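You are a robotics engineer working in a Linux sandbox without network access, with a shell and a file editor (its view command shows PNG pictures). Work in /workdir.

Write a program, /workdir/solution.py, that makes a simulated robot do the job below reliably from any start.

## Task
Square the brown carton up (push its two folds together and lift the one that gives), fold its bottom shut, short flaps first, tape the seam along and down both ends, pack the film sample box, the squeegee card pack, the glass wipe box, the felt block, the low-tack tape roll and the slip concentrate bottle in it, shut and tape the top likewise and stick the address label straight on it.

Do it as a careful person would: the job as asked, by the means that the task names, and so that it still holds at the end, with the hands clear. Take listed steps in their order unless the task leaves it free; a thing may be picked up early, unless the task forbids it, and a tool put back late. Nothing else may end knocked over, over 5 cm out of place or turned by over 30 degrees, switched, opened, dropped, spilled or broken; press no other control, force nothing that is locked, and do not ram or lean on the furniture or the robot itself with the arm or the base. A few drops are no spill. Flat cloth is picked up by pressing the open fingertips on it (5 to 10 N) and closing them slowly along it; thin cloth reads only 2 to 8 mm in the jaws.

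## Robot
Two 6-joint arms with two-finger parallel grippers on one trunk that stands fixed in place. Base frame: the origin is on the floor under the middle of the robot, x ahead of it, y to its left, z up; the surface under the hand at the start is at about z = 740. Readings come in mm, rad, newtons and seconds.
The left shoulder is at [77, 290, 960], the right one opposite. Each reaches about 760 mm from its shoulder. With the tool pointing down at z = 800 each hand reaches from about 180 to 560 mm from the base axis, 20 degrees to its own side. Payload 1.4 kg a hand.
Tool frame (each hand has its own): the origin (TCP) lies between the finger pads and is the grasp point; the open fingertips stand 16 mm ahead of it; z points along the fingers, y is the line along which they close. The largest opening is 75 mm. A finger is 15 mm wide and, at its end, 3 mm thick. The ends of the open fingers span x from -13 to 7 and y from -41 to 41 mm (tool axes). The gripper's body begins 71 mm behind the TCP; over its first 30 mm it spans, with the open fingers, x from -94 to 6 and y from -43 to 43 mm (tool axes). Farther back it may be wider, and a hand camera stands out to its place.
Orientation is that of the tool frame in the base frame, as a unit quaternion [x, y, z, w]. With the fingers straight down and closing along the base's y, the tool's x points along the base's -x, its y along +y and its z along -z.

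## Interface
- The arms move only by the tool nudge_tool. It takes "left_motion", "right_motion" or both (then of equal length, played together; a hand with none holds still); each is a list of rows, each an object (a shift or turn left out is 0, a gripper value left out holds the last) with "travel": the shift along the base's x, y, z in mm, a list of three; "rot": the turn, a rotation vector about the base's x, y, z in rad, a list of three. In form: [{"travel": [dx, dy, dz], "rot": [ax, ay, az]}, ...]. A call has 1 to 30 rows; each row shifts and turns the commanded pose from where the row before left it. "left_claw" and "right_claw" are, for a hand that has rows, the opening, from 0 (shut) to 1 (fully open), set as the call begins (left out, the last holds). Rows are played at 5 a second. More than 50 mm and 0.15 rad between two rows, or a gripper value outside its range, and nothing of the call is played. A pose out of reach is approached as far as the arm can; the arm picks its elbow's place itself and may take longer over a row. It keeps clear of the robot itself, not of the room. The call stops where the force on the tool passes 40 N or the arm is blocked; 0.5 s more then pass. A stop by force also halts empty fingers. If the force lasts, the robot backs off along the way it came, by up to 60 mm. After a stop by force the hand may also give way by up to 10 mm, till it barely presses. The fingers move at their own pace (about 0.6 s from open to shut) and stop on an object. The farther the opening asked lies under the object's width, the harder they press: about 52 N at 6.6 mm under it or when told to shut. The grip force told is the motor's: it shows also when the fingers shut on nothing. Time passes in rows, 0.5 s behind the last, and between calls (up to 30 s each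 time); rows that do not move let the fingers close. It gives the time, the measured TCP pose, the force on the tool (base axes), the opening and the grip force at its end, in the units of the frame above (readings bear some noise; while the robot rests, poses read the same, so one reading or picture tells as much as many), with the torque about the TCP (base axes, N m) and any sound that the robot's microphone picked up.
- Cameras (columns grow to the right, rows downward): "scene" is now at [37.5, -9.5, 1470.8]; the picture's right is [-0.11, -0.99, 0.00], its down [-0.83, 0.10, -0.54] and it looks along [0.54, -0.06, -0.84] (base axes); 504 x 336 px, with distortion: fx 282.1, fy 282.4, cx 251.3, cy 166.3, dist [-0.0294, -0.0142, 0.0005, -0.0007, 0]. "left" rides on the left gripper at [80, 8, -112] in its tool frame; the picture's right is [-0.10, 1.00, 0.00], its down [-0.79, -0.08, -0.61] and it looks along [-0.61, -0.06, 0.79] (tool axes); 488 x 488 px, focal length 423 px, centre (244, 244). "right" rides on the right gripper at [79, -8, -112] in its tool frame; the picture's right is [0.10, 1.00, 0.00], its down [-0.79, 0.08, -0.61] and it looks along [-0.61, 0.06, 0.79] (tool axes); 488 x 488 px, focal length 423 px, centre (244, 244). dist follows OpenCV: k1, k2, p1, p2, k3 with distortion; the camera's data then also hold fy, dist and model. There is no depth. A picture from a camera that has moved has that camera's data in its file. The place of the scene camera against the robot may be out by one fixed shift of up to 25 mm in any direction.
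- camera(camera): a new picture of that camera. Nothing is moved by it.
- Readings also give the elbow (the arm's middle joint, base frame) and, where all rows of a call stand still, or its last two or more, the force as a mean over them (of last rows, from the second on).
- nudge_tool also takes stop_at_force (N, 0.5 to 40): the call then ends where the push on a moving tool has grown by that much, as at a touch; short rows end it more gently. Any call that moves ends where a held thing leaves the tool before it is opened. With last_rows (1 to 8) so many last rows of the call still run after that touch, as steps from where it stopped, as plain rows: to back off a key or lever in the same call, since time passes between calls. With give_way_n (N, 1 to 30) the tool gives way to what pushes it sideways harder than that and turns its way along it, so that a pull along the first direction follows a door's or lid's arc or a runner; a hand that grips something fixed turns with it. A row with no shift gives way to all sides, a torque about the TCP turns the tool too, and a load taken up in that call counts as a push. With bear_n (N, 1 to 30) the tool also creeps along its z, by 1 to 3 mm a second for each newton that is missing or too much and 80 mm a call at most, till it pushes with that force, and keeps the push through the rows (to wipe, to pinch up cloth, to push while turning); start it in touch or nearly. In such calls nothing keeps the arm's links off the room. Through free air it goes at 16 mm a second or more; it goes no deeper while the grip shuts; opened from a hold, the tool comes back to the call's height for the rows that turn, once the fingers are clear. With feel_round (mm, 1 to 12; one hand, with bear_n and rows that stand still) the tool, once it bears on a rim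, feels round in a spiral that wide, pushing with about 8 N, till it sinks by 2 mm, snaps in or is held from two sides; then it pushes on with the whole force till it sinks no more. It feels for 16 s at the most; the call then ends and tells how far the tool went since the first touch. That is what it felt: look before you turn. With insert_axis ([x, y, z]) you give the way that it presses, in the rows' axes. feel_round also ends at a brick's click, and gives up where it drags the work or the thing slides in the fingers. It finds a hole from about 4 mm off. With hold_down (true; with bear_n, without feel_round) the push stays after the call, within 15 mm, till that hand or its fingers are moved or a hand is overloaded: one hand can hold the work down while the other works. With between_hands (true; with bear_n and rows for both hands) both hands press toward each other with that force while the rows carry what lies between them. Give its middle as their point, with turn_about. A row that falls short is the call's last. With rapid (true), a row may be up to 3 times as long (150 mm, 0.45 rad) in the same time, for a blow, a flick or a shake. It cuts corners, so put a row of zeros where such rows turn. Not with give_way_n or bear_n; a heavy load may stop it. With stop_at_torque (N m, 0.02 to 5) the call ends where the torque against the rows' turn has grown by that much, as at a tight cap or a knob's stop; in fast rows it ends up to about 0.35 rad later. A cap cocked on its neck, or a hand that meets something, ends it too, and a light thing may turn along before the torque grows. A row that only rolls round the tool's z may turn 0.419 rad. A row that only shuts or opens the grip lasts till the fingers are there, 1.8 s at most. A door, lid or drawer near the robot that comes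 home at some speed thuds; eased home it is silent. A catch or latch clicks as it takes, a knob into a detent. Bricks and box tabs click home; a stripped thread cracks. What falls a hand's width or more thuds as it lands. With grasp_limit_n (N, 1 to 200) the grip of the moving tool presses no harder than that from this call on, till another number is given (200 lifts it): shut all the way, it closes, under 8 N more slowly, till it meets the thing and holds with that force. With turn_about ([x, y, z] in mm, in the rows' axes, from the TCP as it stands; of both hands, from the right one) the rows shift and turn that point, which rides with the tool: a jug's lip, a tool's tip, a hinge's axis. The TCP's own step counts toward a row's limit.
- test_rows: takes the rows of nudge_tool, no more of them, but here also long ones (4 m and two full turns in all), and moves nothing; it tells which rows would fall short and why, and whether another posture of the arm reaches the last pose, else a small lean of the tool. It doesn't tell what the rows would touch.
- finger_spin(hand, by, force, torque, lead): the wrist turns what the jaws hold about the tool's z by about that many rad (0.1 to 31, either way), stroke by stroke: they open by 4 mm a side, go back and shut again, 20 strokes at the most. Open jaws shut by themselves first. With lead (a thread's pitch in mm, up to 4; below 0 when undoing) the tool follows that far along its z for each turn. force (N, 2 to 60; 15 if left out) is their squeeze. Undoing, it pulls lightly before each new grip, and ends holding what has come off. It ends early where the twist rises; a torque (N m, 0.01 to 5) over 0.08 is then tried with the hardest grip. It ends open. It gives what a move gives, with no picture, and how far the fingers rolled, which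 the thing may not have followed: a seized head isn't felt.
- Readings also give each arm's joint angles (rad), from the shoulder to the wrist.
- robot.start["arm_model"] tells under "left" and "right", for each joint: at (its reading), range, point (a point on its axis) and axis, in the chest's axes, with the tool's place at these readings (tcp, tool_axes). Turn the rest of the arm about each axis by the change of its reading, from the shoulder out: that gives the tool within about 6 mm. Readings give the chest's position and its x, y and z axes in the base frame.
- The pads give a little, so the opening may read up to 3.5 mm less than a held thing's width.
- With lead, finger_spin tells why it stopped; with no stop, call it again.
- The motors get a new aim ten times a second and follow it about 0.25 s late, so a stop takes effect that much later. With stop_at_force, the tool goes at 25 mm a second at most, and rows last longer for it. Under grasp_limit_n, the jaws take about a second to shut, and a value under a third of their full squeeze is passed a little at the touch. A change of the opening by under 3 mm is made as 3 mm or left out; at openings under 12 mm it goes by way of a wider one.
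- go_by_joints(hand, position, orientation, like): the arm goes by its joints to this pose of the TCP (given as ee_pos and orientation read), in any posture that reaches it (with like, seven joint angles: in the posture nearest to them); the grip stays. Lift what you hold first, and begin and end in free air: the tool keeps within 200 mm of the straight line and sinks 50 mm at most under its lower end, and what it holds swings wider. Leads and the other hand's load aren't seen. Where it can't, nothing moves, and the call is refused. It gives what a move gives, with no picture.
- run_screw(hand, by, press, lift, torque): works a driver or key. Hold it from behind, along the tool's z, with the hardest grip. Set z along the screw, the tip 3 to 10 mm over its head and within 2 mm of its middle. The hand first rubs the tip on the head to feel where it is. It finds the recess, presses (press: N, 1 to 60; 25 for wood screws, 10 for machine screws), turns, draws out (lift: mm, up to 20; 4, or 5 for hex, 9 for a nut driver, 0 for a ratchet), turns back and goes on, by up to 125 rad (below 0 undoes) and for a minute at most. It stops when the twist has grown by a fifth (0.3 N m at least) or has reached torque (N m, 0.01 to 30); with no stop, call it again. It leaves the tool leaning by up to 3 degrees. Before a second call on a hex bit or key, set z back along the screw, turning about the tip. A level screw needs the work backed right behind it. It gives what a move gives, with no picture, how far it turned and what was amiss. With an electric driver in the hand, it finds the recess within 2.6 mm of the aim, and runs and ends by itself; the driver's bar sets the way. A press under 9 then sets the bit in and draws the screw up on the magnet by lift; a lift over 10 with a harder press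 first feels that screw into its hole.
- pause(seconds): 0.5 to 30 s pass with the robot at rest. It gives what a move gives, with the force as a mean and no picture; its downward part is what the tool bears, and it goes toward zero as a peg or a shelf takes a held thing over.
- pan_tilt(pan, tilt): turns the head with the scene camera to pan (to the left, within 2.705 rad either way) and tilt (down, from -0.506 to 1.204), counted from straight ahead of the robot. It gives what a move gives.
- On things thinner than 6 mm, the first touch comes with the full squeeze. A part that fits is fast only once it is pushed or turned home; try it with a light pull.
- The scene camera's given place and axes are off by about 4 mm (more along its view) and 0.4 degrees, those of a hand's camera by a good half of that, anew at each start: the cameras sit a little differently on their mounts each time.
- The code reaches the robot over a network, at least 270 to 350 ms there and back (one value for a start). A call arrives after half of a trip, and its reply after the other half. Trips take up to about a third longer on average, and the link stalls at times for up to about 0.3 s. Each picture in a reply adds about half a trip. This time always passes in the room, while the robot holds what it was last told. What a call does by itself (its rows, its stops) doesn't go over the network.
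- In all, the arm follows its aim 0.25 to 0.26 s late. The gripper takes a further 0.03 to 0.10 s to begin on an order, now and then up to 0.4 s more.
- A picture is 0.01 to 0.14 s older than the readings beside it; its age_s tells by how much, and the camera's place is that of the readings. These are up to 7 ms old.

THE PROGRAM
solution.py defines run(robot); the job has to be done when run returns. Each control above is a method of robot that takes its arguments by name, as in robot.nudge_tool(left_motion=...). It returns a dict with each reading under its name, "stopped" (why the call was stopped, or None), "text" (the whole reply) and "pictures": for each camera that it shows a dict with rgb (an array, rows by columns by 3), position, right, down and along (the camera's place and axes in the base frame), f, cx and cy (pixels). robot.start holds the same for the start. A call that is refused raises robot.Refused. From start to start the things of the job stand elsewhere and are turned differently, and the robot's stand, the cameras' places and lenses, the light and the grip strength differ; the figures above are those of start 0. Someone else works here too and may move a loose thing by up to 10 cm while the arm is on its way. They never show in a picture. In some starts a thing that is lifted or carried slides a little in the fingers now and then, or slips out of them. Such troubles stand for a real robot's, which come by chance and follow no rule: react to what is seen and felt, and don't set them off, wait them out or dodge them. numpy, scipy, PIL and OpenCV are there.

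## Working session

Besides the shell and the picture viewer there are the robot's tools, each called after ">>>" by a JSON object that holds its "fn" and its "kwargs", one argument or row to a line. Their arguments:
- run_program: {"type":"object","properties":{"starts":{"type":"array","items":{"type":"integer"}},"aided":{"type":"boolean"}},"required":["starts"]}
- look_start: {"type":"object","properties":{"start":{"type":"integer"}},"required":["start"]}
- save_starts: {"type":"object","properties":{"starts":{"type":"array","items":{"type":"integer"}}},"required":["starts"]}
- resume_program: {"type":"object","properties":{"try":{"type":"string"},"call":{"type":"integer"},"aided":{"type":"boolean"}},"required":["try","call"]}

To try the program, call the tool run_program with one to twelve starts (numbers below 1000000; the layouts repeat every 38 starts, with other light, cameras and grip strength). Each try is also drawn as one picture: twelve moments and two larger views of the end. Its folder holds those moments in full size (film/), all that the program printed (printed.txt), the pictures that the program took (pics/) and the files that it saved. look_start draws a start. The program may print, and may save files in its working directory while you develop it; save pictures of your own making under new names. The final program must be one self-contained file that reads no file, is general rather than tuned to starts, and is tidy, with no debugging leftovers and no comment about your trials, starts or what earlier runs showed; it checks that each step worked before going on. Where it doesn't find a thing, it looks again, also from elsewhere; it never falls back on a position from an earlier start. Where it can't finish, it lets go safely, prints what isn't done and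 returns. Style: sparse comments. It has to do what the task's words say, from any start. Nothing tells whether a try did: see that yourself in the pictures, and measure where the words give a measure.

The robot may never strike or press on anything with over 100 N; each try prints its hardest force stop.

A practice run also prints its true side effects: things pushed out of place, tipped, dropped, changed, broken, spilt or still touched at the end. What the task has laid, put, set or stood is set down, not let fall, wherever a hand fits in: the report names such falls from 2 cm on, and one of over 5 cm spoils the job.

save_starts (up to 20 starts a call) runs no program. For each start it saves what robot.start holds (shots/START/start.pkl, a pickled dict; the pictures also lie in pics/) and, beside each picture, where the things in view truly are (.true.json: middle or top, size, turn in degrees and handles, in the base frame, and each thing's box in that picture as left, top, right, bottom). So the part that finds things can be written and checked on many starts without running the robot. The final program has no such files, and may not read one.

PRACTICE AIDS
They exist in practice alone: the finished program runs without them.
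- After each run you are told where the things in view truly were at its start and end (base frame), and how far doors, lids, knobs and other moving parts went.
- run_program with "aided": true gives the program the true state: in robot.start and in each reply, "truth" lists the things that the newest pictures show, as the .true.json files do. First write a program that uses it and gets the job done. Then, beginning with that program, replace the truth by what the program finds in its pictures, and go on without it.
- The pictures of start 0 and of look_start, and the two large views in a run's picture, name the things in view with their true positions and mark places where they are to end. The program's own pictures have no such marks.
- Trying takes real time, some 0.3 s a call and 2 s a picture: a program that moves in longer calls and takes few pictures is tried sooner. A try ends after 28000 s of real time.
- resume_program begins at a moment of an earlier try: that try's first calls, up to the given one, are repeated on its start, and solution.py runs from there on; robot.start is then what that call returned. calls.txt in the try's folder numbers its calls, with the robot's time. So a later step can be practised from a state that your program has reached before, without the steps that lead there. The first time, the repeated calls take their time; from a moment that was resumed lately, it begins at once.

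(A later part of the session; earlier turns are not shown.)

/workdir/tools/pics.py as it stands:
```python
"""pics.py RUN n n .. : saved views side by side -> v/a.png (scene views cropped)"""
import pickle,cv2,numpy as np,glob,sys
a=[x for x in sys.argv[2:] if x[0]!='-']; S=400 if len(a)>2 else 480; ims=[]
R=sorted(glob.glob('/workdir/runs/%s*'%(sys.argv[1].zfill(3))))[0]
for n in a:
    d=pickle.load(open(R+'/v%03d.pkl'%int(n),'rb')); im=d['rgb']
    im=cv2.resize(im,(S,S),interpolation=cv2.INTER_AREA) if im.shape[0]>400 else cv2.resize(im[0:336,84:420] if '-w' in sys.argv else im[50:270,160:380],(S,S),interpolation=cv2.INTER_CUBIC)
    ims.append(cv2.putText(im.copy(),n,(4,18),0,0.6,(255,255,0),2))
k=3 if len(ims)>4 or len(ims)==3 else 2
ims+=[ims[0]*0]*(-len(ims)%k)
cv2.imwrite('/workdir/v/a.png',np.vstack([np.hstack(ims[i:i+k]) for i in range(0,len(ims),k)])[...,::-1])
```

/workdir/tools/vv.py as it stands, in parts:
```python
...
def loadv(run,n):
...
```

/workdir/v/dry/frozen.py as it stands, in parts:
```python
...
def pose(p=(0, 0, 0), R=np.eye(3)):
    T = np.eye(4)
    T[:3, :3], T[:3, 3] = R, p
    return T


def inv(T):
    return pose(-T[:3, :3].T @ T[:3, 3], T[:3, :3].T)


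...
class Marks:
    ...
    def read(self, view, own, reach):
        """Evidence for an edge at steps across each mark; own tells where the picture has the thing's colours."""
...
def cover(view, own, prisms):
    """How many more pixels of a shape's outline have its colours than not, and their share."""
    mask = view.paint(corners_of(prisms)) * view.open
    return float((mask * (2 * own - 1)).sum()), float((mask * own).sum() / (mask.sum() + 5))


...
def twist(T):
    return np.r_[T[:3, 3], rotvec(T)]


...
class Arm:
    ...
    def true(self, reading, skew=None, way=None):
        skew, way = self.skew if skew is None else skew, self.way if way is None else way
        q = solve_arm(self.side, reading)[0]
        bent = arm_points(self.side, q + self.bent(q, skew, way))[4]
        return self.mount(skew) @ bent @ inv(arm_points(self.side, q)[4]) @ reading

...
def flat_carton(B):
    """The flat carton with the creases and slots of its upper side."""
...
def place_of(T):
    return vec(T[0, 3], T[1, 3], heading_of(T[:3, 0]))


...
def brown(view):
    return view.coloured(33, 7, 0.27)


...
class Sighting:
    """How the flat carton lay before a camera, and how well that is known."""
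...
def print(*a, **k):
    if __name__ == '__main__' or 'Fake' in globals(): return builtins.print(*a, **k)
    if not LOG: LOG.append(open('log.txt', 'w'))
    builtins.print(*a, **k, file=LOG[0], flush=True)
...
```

>>> {"fn": "run_program", "kwargs": {
  "starts": [38,40,41],
  "aided": true
}}

```text
start 38: the program ran to its end; ended at 747 s after 371 calls; force stops 1, the hardest at 40 N; side effects: none; picture: runs/069_start38/film.png
truly, at the start (base frame, mm): brown carton middle [445.0, -115.0, 742.0], turned -90.0 degrees; film sample box middle [670.0, 211.0, 758.0], turned -158.0 degrees; brown carton inside top [400.0, -115.0, 818.0], turned -90.0 degrees; squeegee card pack middle [492.0, 97.0, 749.0], turned -65.0 degrees; glass wipe box middle [366.0, 216.0, 754.0], turned -145.0 degrees; felt block middle [645.0, -32.0, 752.0], turned -114.0 degrees; low-tack tape roll middle [477.0, 298.0, 749.0], turned -98.0 degrees; slip concentrate bottle middle [394.0, 91.0, 775.0], turned 23.0 degrees; address label middle [630.0, -435.0, 815.0], turned -90.0 degrees; brown carton back bottom flap middle [356.0, -265.0, 751.0], turned to 0.0 degrees (shut 90.0, open 0.0); brown carton front bottom flap middle [356.0, -115.0, 742.0], turned to 0.0 degrees (shut 90.0, open 0.0); brown carton back wall middle [445.0, -265.0, 751.0], turned to 178.0 degrees (shut 90.0, open 0.0); brown carton left bottom flap middle [360.0, -80.0, 748.0], turned to 0.0 degrees (shut 90.0, open 0.0); brown carton left wall middle [445.0, -80.0, 748.0], turned to 2.0 degrees (shut 90.0, open 0.0); brown carton back top flap middle [534.0, -265.0, 751.0], turned to 0.0 degrees (shut 90.0, open 0.0); brown carton front top flap middle [534.0, -115.0, 742.0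], turned to 0.0 degrees (shut 90.0, open 0.0)
truly, at the end (base frame, mm): brown carton middle [222.0, 149.0, 861.0], turned -57.0 degrees; film sample box middle [670.0, 211.0, 758.0], turned -158.0 degrees; brown carton inside top [281.0, 192.0, 912.0], turned -57.0 degrees; squeegee card pack middle [487.0, 189.0, 749.0], turned -14.0 degrees; glass wipe box middle [377.0, 353.0, 754.0], turned -141.0 degrees; felt block middle [386.0, 266.0, 752.0], turned 24.0 degrees; low-tack tape roll middle [477.0, 298.0, 749.0], turned -98.0 degrees; slip concentrate bottle middle [500.0, 372.0, 775.0], turned 63.0 degrees; address label middle [630.0, -435.0, 815.0], turned -90.0 degrees; brown carton left wall middle [227.0, 282.0, 859.0], turned to 87.4 degrees (shut 90.0, open 0.0); brown carton left bottom flap middle [241.0, 250.0, 908.0], turned to 89.7 degrees (shut 90.0, open 0.0); brown carton back bottom flap middle [316.0, 208.0, 922.0], turned to 89.6 degrees (shut 90.0, open 0.0); brown carton left top flap middle [237.0, 280.0, 774.0], turned to 1.0 degrees (shut 90.0, open 0.0); brown carton front bottom flap middle [248.0, 171.0, 915.0], turned to 89.6 degrees (shut 90.0, open 0.0); red tape gun middle [409.0, -570.0, 769.0], turned 37.0 degrees; brown carton right bottom flap middle [324.0, 128.0, 916.0], turned to 95.1 degrees (shut 90.0, open 0.0)
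truly, parts that move: brown carton back bottom flap turns from 90 (shut) to 0 (open) degrees: 0 at the start, -16.1 to 90.3 on the way, 89.6 at the end; brown carton front bottom flap turns from 90 (shut) to 0 (open) degrees: 0 at the start, 0 to 90.9 on the way, 89.6 at the end; brown carton back wall turns from 90 (shut) to 0 (open) degrees: 178 at the start, 45 to 178 on the way, 90.3 at the end; brown carton left bottom flap turns from 90 (shut) to 0 (open) degrees: 0 at the start, -0.4 to 109.3 on the way, 89.7 at the end; brown carton left wall turns from 90 (shut) to 0 (open) degrees: 2 at the start, 2 to 135 on the way, 87.4 at the end; brown carton back top flap turns from 90 (shut) to 0 (open) degrees: 0 at the start, 0 to 3.7 on the way, 1.3 at the end; brown carton front top flap turns from 90 (shut) to 0 (open) degrees: 0 at the start, -1.6 to 2.8 on the way, 1 at the end; brown carton left top flap turns from 90 (shut) to 0 (open) degrees: 0 at the start, 0 to 3.1 on the way, 1 at the end
TROUBLE 703s fold and tape the bottom the tape does not hold the bottom shut
TROUBLE 726s fold and tape the bottom no free way for the left and right arm
TROUBLE 736s fold and tape the bottom no free way for the left and right arm
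TROUBLE 746s fold and tape the bottom no free way for the left and right arm
FAILED after ['stand it bottom up'] RuntimeError('too many')

start 40: the program ran to its end; ended at 1298 s after 625 calls; force stops 0; side effects: kit felt is still touched; picture: runs/069_start40/film.png
truly, at the start (base frame, mm): brown carton middle [445.0, -15.0, 742.0], turned -90.0 degrees; film sample box middle [679.0, 264.0, 758.0], turned -15.0 degrees; brown carton inside top [400.0, -15.0, 818.0], turned -90.0 degrees; squeegee card pack middle [663.0, 71.0, 749.0], turned -108.0 degrees; glass wipe box middle [422.0, 150.0, 754.0], turned -153.0 degrees; felt block middle [472.0, 364.0, 752.0], turned 2.0 degrees; low-tack tape roll middle [325.0, 359.0, 749.0], turned -56.0 degrees; slip concentrate bottle middle [334.0, 150.0, 775.0], turned 8.0 degrees; brown carton front bottom flap middle [356.0, -15.0, 742.0], turned to 0.0 degrees (shut 90.0, open 0.0); brown carton back bottom flap middle [356.0, -165.0, 751.0], turned to 0.0 degrees (shut 90.0, open 0.0); brown carton left bottom flap middle [360.0, 20.0, 748.0], turned to 0.0 degrees (shut 90.0, open 0.0); brown carton back wall middle [445.0, -165.0, 751.0], turned to 178.0 degrees (shut 90.0, open 0.0); brown carton left wall middle [445.0, 20.0, 748.0], turned to 2.0 degrees (shut 90.0, open 0.0); brown carton left top flap middle [530.0, 20.0, 748.0], turned to 0.0 degrees (shut 90.0, open 0.0); brown carton front top flap middle [534.0, -15.0, 742.0], turned to 0.0 degrees (shut 90.0, open 0.0); brown carton back top flap middle [534.0, -165.0, 751.0], turned to 0.0 degrees (shut 90.0, open 0.0)
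truly, at the end (base frame, mm): brown carton middle [425.0, 99.0, 792.0], turned -36.0 degrees; film sample box middle [335.0, 28.0, 765.0], turned -36.0 degrees; brown carton inside top [379.0, 37.0, 748.0], turned -36.0 degrees; squeegee card pack middle [376.0, 61.0, 755.0], turned -35.0 degrees; glass wipe box middle [458.0, 21.0, 761.0], turned 138.0 degrees; felt block middle [208.0, 469.0, 996.0], turned 0.0 degrees; low-tack tape roll middle [420.0, -34.0, 757.0], turned -154.0 degrees; slip concentrate bottle middle [310.0, 463.0, 775.0], turned 41.0 degrees; address label middle [630.0, -335.0, 815.0], turned -90.0 degrees; red tape gun middle [468.0, -507.0, 769.0], turned 42.0 degrees; brown carton left top flap middle [289.0, 103.0, 877.0], turned to -1.5 degrees (shut 90.0, open 0.0); brown carton left wall middle [289.0, 102.0, 792.0], turned to 89.6 degrees (shut 90.0, open 0.0); brown carton front top flap middle [425.0, 99.0, 881.0], turned to -0.1 degrees (shut 90.0, open 0.0)
truly, parts that move: brown carton front bottom flap turns from 90 (shut) to 0 (open) degrees: 0 at the start, 0 to 91.1 on the way, 90.2 at the end; brown carton back bottom flap turns from 90 (shut) to 0 (open) degrees: 0 at the start, -16.6 to 90.3 on the way, 90.1 at the end; brown carton left bottom flap turns from 90 (shut) to 0 (open) degrees: 0 at the start, -0.7 to 109.4 on the way, 89.8 at the end; brown carton back wall turns from 90 (shut) to 0 (open) degrees: 178 at the start, 45 to 178 on the way, 90.4 at the end; brown carton left wall turns from 90 (shut) to 0 (open) degrees: 2 at the start, 2 to 135 on the way, 89.6 at the end; brown carton left top flap turns from 90 (shut) to 0 (open) degrees: 0 at the start, -1.5 to 2 on the way, -1.5 at the end; brown carton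 front top flap turns from 90 (shut) to 0 (open) degrees: 0 at the start, -9.5 to 3.1 on the way, -0.1 at the end; brown carton back top flap turns from 90 (shut) to 0 (open) degrees: 0 at the start, -0.2 to 3.9 on the way, 1 at the end
TROUBLE 719s fold and tape the bottom no free way for the left and right arm
TROUBLE 761s fold and tape the bottom a thing slipped out of the right hand
TROUBLE 1194s felt block the carton has been moved
TROUBLE 1212s felt block lost sight of the carton
TROUBLE 1252s felt block the carton has been moved
TROUBLE 1297s felt block the carton has been moved
FAILED after ['film sample box'] RuntimeError('too many')

start 41: the program ran to its end; ended at 1203 s after 593 calls; force stops 0; side effects: none; picture: runs/069_start41/film.png
truly, at the start (base frame, mm): film sample box middle [553.0, 242.0, 758.0], turned 75.0 degrees; brown carton inside top [449.0, 1.0, 818.0], turned -96.0 degrees; squeegee card pack middle [699.0, 427.0, 749.0], turned 20.0 degrees; glass wipe box middle [424.0, 176.0, 754.0], turned -72.0 degrees; felt block middle [541.0, 425.0, 752.0], turned 23.0 degrees; low-tack tape roll middle [647.0, 230.0, 749.0], turned 164.0 degrees; slip concentrate bottle middle [445.0, 307.0, 775.0], turned -88.0 degrees; brown carton back bottom flap middle [389.0, -144.0, 751.0], turned to 0.0 degrees (shut 90.0, open 0.0); brown carton front bottom flap middle [405.0, 5.0, 742.0], turned to 0.0 degrees (shut 90.0, open 0.0); brown carton left bottom flap middle [412.0, 40.0, 748.0], turned to 0.0 degrees (shut 90.0, open 0.0); brown carton back wall middle [478.0, -153.0, 751.0], turned to 178.0 degrees (shut 90.0, open 0.0); brown carton left wall middle [497.0, 31.0, 748.0], turned to 2.0 degrees (shut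 90.0, open 0.0); brown carton back top flap middle [566.0, -162.0, 751.0], turned to 0.0 degrees (shut 90.0, open 0.0); brown carton front top flap middle [582.0, -13.0, 742.0], turned to 0.0 degrees (shut 90.0, open 0.0); brown carton left top flap middle [581.0, 22.0, 748.0], turned to 0.0 degrees (shut 90.0, open 0.0); red tape gun middle [556.0, -361.0, 769.0], turned 8.0 degrees
truly, at the end (base frame, mm): film sample box middle [553.0, 242.0, 758.0], turned 75.0 degrees; brown carton inside top [449.0, 1.0, 818.0], turned -96.0 degrees; squeegee card pack middle [699.0, 427.0, 749.0], turned 20.0 degrees; glass wipe box middle [424.0, 176.0, 754.0], turned -72.0 degrees; felt block middle [541.0, 425.0, 752.0], turned 23.0 degrees; low-tack tape roll middle [647.0, 230.0, 749.0], turned 164.0 degrees; slip concentrate bottle middle [445.0, 307.0, 775.0], turned -88.0 degrees; address label middle [784.0, -308.0, 815.0], turned -99.0 degrees; brown carton right bottom flap middle [390.0, -179.0, 744.0], turned to -0.0 degrees (shut 90.0, open 0.0)
truly, parts that move: brown carton back bottom flap turns from 90 (shut) to 0 (open) degrees: 0 at the start, 0 to 0 on the way, 0 at the end; brown carton front bottom flap turns from 90 (shut) to 0 (open) degrees: 0 at the start, 0 to 0 on the way, 0 at the end; brown carton left bottom flap turns from 90 (shut) to 0 (open) degrees: 0 at the start, 0 to 0 on the way, 0 at the end; brown carton back wall turns from 90 (shut) to 0 (open) degrees: 178 at the start, 178 to 178 on the way, 178 at the end; brown carton left wall turns from 90 (shut) to 0 (open) degrees: 2 at the start, 2 to 2 on the way, 2 at the end; brown carton back top flap turns from 90 (shut) to 0 (open) degrees: 0 at the start, 0 to 0 on the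 way, 0 at the end; brown carton front top flap turns from 90 (shut) to 0 (open) degrees: 0 at the start, 0 to 0 on the way, 0 at the end; brown carton left top flap turns from 90 (shut) to 0 (open) degrees: 0 at the start, 0 to 0 on the way, 0 at the end
TROUBLE 298s look round the hand cameras do not see the carton
TROUBLE 600s look round the hand cameras do not see the carton
TROUBLE 900s look round the hand cameras do not see the carton
TROUBLE 1202s look round the hand cameras do not see the carton
FAILED after [] RuntimeError('too many')
```

```bash
cd /workdir; cat > tools/lg <<'E'
#!/bin/bash
# lg RUN[_start] [from] [to]: compact log
d=$(ls -d /workdir/runs/$(printf %03d ${1%%_*})_start$( [[ $1 == *_* ]] && echo ${1##*_} )* | head -1)
awk -v a="${2:-.}" -v b="${3:-NEVER}" '$0~a{p=1} p{print} p&&$0~b{exit}' $d/log.txt | sed -E 's/ +/ /g; s/ cpu [0-9]+//; s/ [lr] e-?[0-2],-?[0-2],-?[0-2] F-?[0-4],-?[0-4],-?[0-4]//g; s/ \| err \[ ?-?[0-2] -?[0-2] -?[0-3]\] r\[ ?-?[01] -?[01] -?[01]\] sh-?[0-2]//' | uniq | cut -c1-${W:-170}
E
sed -i 's/S=400 if/S=int(__import__("os").environ.get("S",0)) or 400 if/; s|R=sorted(glob.glob(.*|R=sorted(glob.glob("/workdir/runs/%s_start%s*"%(sys.argv[1].split("_")[0].zfill(3),(sys.argv[1].split("_")+[""])[1])))[0]|' tools/pics.py
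tools/lg 69_38 'CK gun bottom' | head -60
```

```text
CK gun bottom 568s call +279
survey v59 584s 0.90 0.99 60 at 442,-76,866 y-44 sh90 Fb90/90 Bb90/90 Lb90/90 Rb90/?
CK held 584s call +288
 roll (-125.5, -58.0) [-124. 0. -58.] F [-0. -1. -2.] box 437,-72,866 yaw-44
 roll (-125.5, -58.0) [-123. -1. -57.] F [-5. -2. -2.] box 437,-72,866 yaw-44
 >> [593.8] heard: rip
 roll (-125.5, -25) [-123. 1. -25.] F [-6. -1. -3.] box 437,-72,866 yaw-44
 >> [596.7] heard: rip
 roll (-125.5, -9) [-123. 2. -8.] F [-5. -1. -2.] box 437,-72,866 yaw-44
 roll (-125.5, -9) [-123. 3. -10.] F [-0. -0. -2.] box 437,-72,866 yaw-44
 roll (-106, 14) [-105. 1. 15.] F [-0. -1. -2.] box 437,-72,866 yaw-44
 >> [604.5] heard: rip
 roll (-106, 12) [-108. -1. 14.] F [-1. -1. 5.] box 437,-72,866 yaw-44
 >> [609.6] heard: rip
 roll (-50, 12) [-117. 7. -22.] F [-8. 0. 0.] box 437,-72,866 yaw-44
 roll (8, 12) [-92. 24. -23.] F [-13. -3. -1.] box 432,-72,866 yaw-46
 >> [615.6] heard: snap
 roll (60, 12) [ 62. 50. -58.] F [-1. -1. -1.] box 327,79,866 yaw-63 
 roll (104, 12) [102. 26. -36.] F [-1. 0. 2.] box 303,124,867 yaw-60
survey v60 634s 0.05 0.76 -6 at 386,-27,866 y-48 sh85 | err [ 79 -149 -1] r[ 1 3 12] sh-2 Fb90/89 Bb90/89 Lb90/89 Rb90/?
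 choose hold the carton [22.7, 60, 120, 55, 120]
CK side 642s call +316
 roll (104, 12) [103. 1. 9.] F [ 0. -0. 1.] box 304,125,866 yaw-60
 roll (127.5, -10) [127. 1. -12.] F [1. 2. 3.] box 293,139,866 yaw-59
 roll (125.5, -10) [83. 7. -8.] F [1. 0. 2.] box 297,138,866 yaw-59
 roll (125.5, -58.0) [ 71. 15. -58.] F [-0. -1. 1.] box 297,138,866 yaw-59
CK down 657s call +324
 roll (128.7, -58.0) [ 98. 2. -59.] F [1. 1. 2.] box 297,138,866 yaw-59
 roll (131.5, -58.0) [100. 3. -62.] F [1. 2. 3.] box 297,138,866 yaw-59
 roll (134.3, -58.0) [102. 2. -61.] F [1. 1. 2.] box 297,138,866 yaw-59
 roll (137.1, -58.0) [104. 3. -60.] F [0. 1. 2.] box 297,138,866 yaw-59
 roll (150.5, -58.0) [152. -1. -55.] F [-0. 1. 2.] box 287,161,867 yaw-57
survey v61 703s 0.12 0.24 -77 at 314,-48,866 y-67 sh92 | err [ 23 -234 -2] r[ 2 7 -11] sh5 Fb-12/89 Bb29/89 Lb-6/89 Rb29/95
survey v62 703s 0.21 0.70 -50 at 273,47,866 y-90 sh90 | err [ -19 -137 -2] r[ 3 6 -34] sh3 Fb-5/89 Bb32/89 Lb95/89 Rb15/95
survey v64 703s 0.07 0.50 -91 at 315,29,866 y-25 sh96 | err [ 24 -156 -2] r[-1 7 31] sh9 Fb-7/89 Bb18/89 Lb-8/89 Rb35/95
survey v64 703s 0.22 0.86 -2 at 287,186,866 y-13 sh105 | err [-4 1 -2] r[-1 7 43] sh18 Fb91/89 Bb85/89 Lb85/89 Rb68/95
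survey v64 703s 0.38 0.93 10 at 303,153,818 y2 sh94 | err [ 12 -32 -49] r[ 81 -37 51] sh7 Fb90/89 Bb90/89 Lb90/89 Rb90/95
survey v64 703s 0.33 0.88 -12 at 283,142,866 y29 sh95 | err [ -8 -43 -2] r[-4 6 86] sh8 Fb92/89 Bb89/89 Lb69/89 Rb33/95
survey v64 703s 0.46 0.92 10 at 317,127,818 y30 sh94 | err [ 26 -57 -49] r[ 92 -17 73] sh7 Fb90/89 Bb90/89 Lb90/89 Rb90/95
survey v64 703s 0.39 0.96 7 at 269,172,866 y-88 sh105 | err [-22 -12 -2] r[ 3 6 -32] sh18 Fb36/89 Bb89/89 Lb96/89 Rb94/95
survey v64 703s 0.31 0.91 29 at 240,161,820 y-73 sh97 | err [-51 -24 -47] r[ 39 -76 -10] sh10 Fb90/89 Bb90/89 Lb90/89 Rb90/95
survey v64 703s 0.62 0.93 60 at 291,184,866 y-53 sh85 | err [ 0 0 -2] r[1 7 3] sh-2 Fb25/89 Bb90/89 Lb89/89 Rb8/95
survey v64 703s 0.41 0.94 32 at 271,172,818 y-55 sh90 | err [-20 -12 -49] r[ 50 -69 4] sh3 Fb90/89 Bb90/89 Lb90/89 Rb90/95
survey v64 703s 0.62 0.94 63 at 291,184,866 y-53 sh85 | err [ 0 0 -2] r[1 7 3] sh-2 Fb24/89 Bb90/89 Lb89/89 Rb9/95
survey v64 703s 0.41 0.94 32 at 271,172,818 y-55 sh90 | err [-20 -12 -49] r[ 50 -69 4] sh3 Fb90/89 Bb90/89 Lb90/89 Rb90/95
fold and tape the bottom: the tape does not hold the bottom shut
CK trouble 703s call +350
survey v66 719s 0.62 0.93 56 at 291,184,866 y-53 sh85 | err [ 0 0 -2] r[1 7 3] sh-2 Fb24/89 Bb90/89 Lb89/89 Rb9/95
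 poster [738.43, -125.89, 0.01, 0.52, 422.86, 303.47]
 stock v66 glass 0.88 MISSING 
 stock v66 low-t 1.57 [482 292] err [ 1. -2.] 0
 stock v66 squee 0.00 MISSING 
 stock v66 film 1.82 [674 205] err [ 0. -2.] -0
 stock v66 felt 0.73 MISSING 
 stock v66 slip 1.60 [505 366] err [ 1. -3.] 0
survey v67 719s 0.63 0.93 56 at 291,184,866 y-53 sh85 | err [ 0 0 -2] r[1 7 3] sh-2 Fb24/89 Bb92/89 Lb89/89 Rb8/95
CK shut bottom 719s call +356
 choose move the carton [17.8]
fold and tape the bottom: no free way for the left and right arm
CK trouble 726s call +357
```

```bash
cd /workdir; python3 tools/pics.py 69_41 1 3 4 5 8 10 -w; head -c 600 runs/069_start41/log.txt
```

```text
   poster [754.54, 112.14, -0.07, 0.51, 430.3, 308.85]
  !! margin left -0.45 [0.6, 1.09, 0.2, 1.7, 1.13, -1.57]
  !! margin left -0.45 [0.6, 1.09, 0.2, 1.7, 1.12, -1.57]
  !! margin left -0.38 [0.13, 1.29, 0.2, 1.92, 0.17, 1.62]
  !! margin left -0.42 [-0.1, 1.13, 0.2, 1.95, 0.41, 1.06]
look round: the hand cameras do not see the carton
CK trouble 298s call +146 cpu 27
   poster [666.62, 98.58, -0.07, 0.52, 378.65, 271.83]
look round: the hand cameras do not see the carton
CK trouble 600s call +295 cpu 56
   poster [667.55, 99.16, -0.07, 0.51, 378.55, 271.68]
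look round: the hand cameras do n
```

View /workdir/v/a.png

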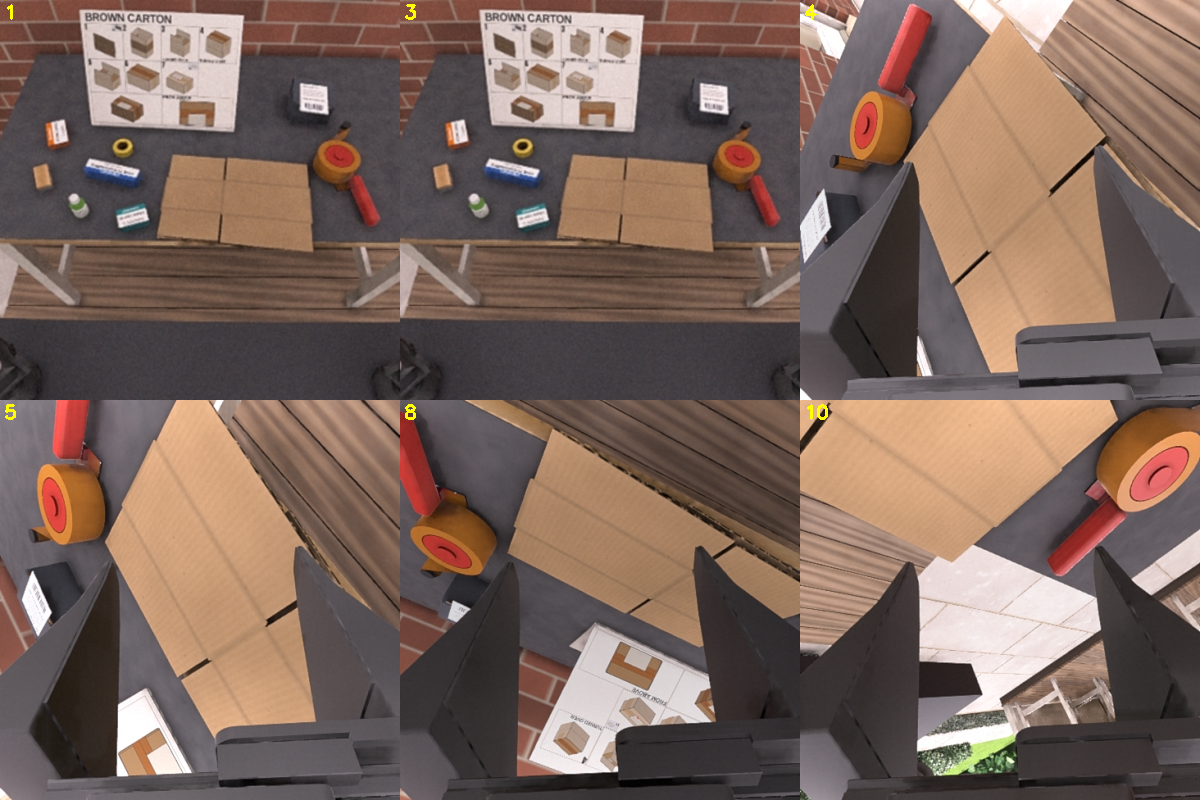

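```bash
cd /workdir; cat > tools/caltest.py <<'E'
import sys
exec(open('/workdir/tools/vv.py').read().split("if __name__")[0].split('def edges')[0])
R=sys.argv[1]
for n in map(int,sys.argv[2:]):
    v=loadv(R,n); c=v.d['truth'].get('brown carton') 
    if v.box is None: continue
    S=Sighting(v,v.box.pose,70 if v.d['name']!='scene' else 10); B=v.pose@S.relative
    print(n,v.d['name'],S.good,'%.2f'%S.share,'%.2f'%cover(v,brown(v),flat_carton(B))[1],'box',(place_of(v.box.pose)*(1,1,57.3)).round(),'d',(twist(inv(v.box.pose)@B)*(1,1,1,57,57,57)).round(1))
E
python3 tools/caltest.py runs/069_start41 3 4 5 6 7 8 9 10 11 12 13 14 15 16 17 18; python3 -c "
import json
for s in (3,): print([ (x['name'],x['centre'],x.get('yaw')) for c in ('scene','left','right') for x in json.load(open('/workdir/shots/%d/pics/000_%s.true.json'%(s,c)))['things'] if 'wall' in x['name']])"
```

```text
3 scene False 0.47 0.99 box [ 433. -146.   -7.] d [-60.9 -44.9   8.5   5.7  -6.4 -12.9]
4 left False 0.23 0.95 box [ 433. -146.   -7.] d [-28.9  31.   16.4 -19.9 -20.  -22.4]
5 left False 0.40 0.98 box [ 433. -146.   -7.] d [-69.7  -0.5  15.4   4.  -10.3  -5.2]
6 left False 0.17 0.90 box [ 433. -146.   -7.] d [ -9.7  48.8  36.  -13.3  -0.1  -9.1]
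7 left False 0.36 0.89 box [ 433. -146.   -7.] d [-15.8  56.5  46.8   0.6  -3.9 -12.8]
8 left False 0.23 0.82 box [ 433. -146.   -7.] d [91.3 -7.9 20.7 -4.9  4.2 -1.3]
9 left False 0.29 0.99 box [ 526. -126.   -3.] d [-16.2  -1.6  -6.5  -5.5   7.5  28.6]
10 left False 0.20 0.84 box [ 526. -126.   -3.] d [  4.4 -17.5  66.7  11.3   3.5 -17. ]
11 left False 0.41 0.93 box [ 526. -126.   -3.] d [ 2.   5.8 85.8 -0.8 -3.2 -2.5]
12 left False 0.36 0.94 box [ 526. -126.   -3.] d [-56.7  -4.9  46.5   5.6   2.1  -1.4]
13 left False 0.12 0.60 box [ 526. -126.   -3.] d [-92.8  30.3  90.1   8.6  -6.8 -27.1]
14 scene False 0.52 0.97 box [ 526. -126.   -3.] d [ -32.  -105.7   18.4    4.8   -3.5   11.4]
15 scene False 0.26 0.92 box [521. -81. -98.] d [ 31.4 -91.1 -46.9  -3.   -4.5   6.6]
16 right False 0.17 0.91 box [ 318. -101.  -97.] d [18.9 79.8 16.4 13.4 -0.7  3.1]
17 right False 0.18 0.79 box [ 318. -101.  -97.] d [ 76.5 -26.   87.8  13.1  -0.1  -8.2]
18 right False 0.15 0.84 box [ 318. -101.  -97.] d [-58.9  91.6  25.1  -5.3  -6.8  17.2]
[('brown carton left wall', [497.0, 31.0, 748.0], None), ('brown carton back wall', [478.0, -153.0, 751.0], None), ('brown carton left wall', [497.0, 31.0, 748.0], None), ('brown carton back wall', [478.0, -153.0, 751.0], None), ('brown carton left wall', [497.0, 31.0, 748.0], None), ('brown carton back wall', [478.0, -153.0, 751.0], None)]
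```

```bash
cd /workdir; ls; ps aux | grep -c dry.py; grep TROUBLE v/dry/*.txt | cut -c1-200; wc -l src/*.py
```

```text
__pycache__
bak
ck
exp
log.txt
pics
runs
shots
solution.py
src
start0
tools
v
4
v/dry/16.txt:TROUBLE found no way to reach the glass wipe box after ['turn it over']
v/dry/17.txt:TROUBLE found no way to put the glass wipe box down after ['turn it over']
v/dry/21.txt:TROUBLE found no way to reach the glass wipe box after ['turn it over']
v/dry/22.txt:TROUBLE found no way to reach the glass wipe box after ['turn it over']
v/dry/23.txt:TROUBLE no free way for the left and right arm after ['square the carton up']
v/dry/25.txt:TROUBLE found no way to reach the film sample box after ['squeegee card pack']
v/dry/27.txt:TROUBLE found no way to reach the film sample box after ['squeegee card pack']
v/dry/28.txt:TROUBLE found no way to stand the carton up after ['square the carton up']
v/dry/30.txt:TROUBLE found no way to reach the film sample box after ['squeegee card pack']
v/dry/33.txt:TROUBLE no free way for the left and right arm after ['fold and tape the bottom']
v/dry/6.txt:TROUBLE found no way to reach the felt block after ['film sample box']
v/dry/7.txt:TROUBLE no free way for the left arm after ['squeegee card pack']
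    29 src/base0.py
   327 src/bot.py
    87 src/cam.py
   216 src/dev.py
   178 src/find.py
   247 src/fold.py
   129 src/geom.py
   179 src/job.py
   151 src/label.py
   240 src/pack.py
   104 src/plan.py
   129 src/room.py
   186 src/see.py
    81 src/shapes.py
   289 src/sight.py
   160 src/square.py
   206 src/tape.py
    82 src/turn.py
  3020 total
```

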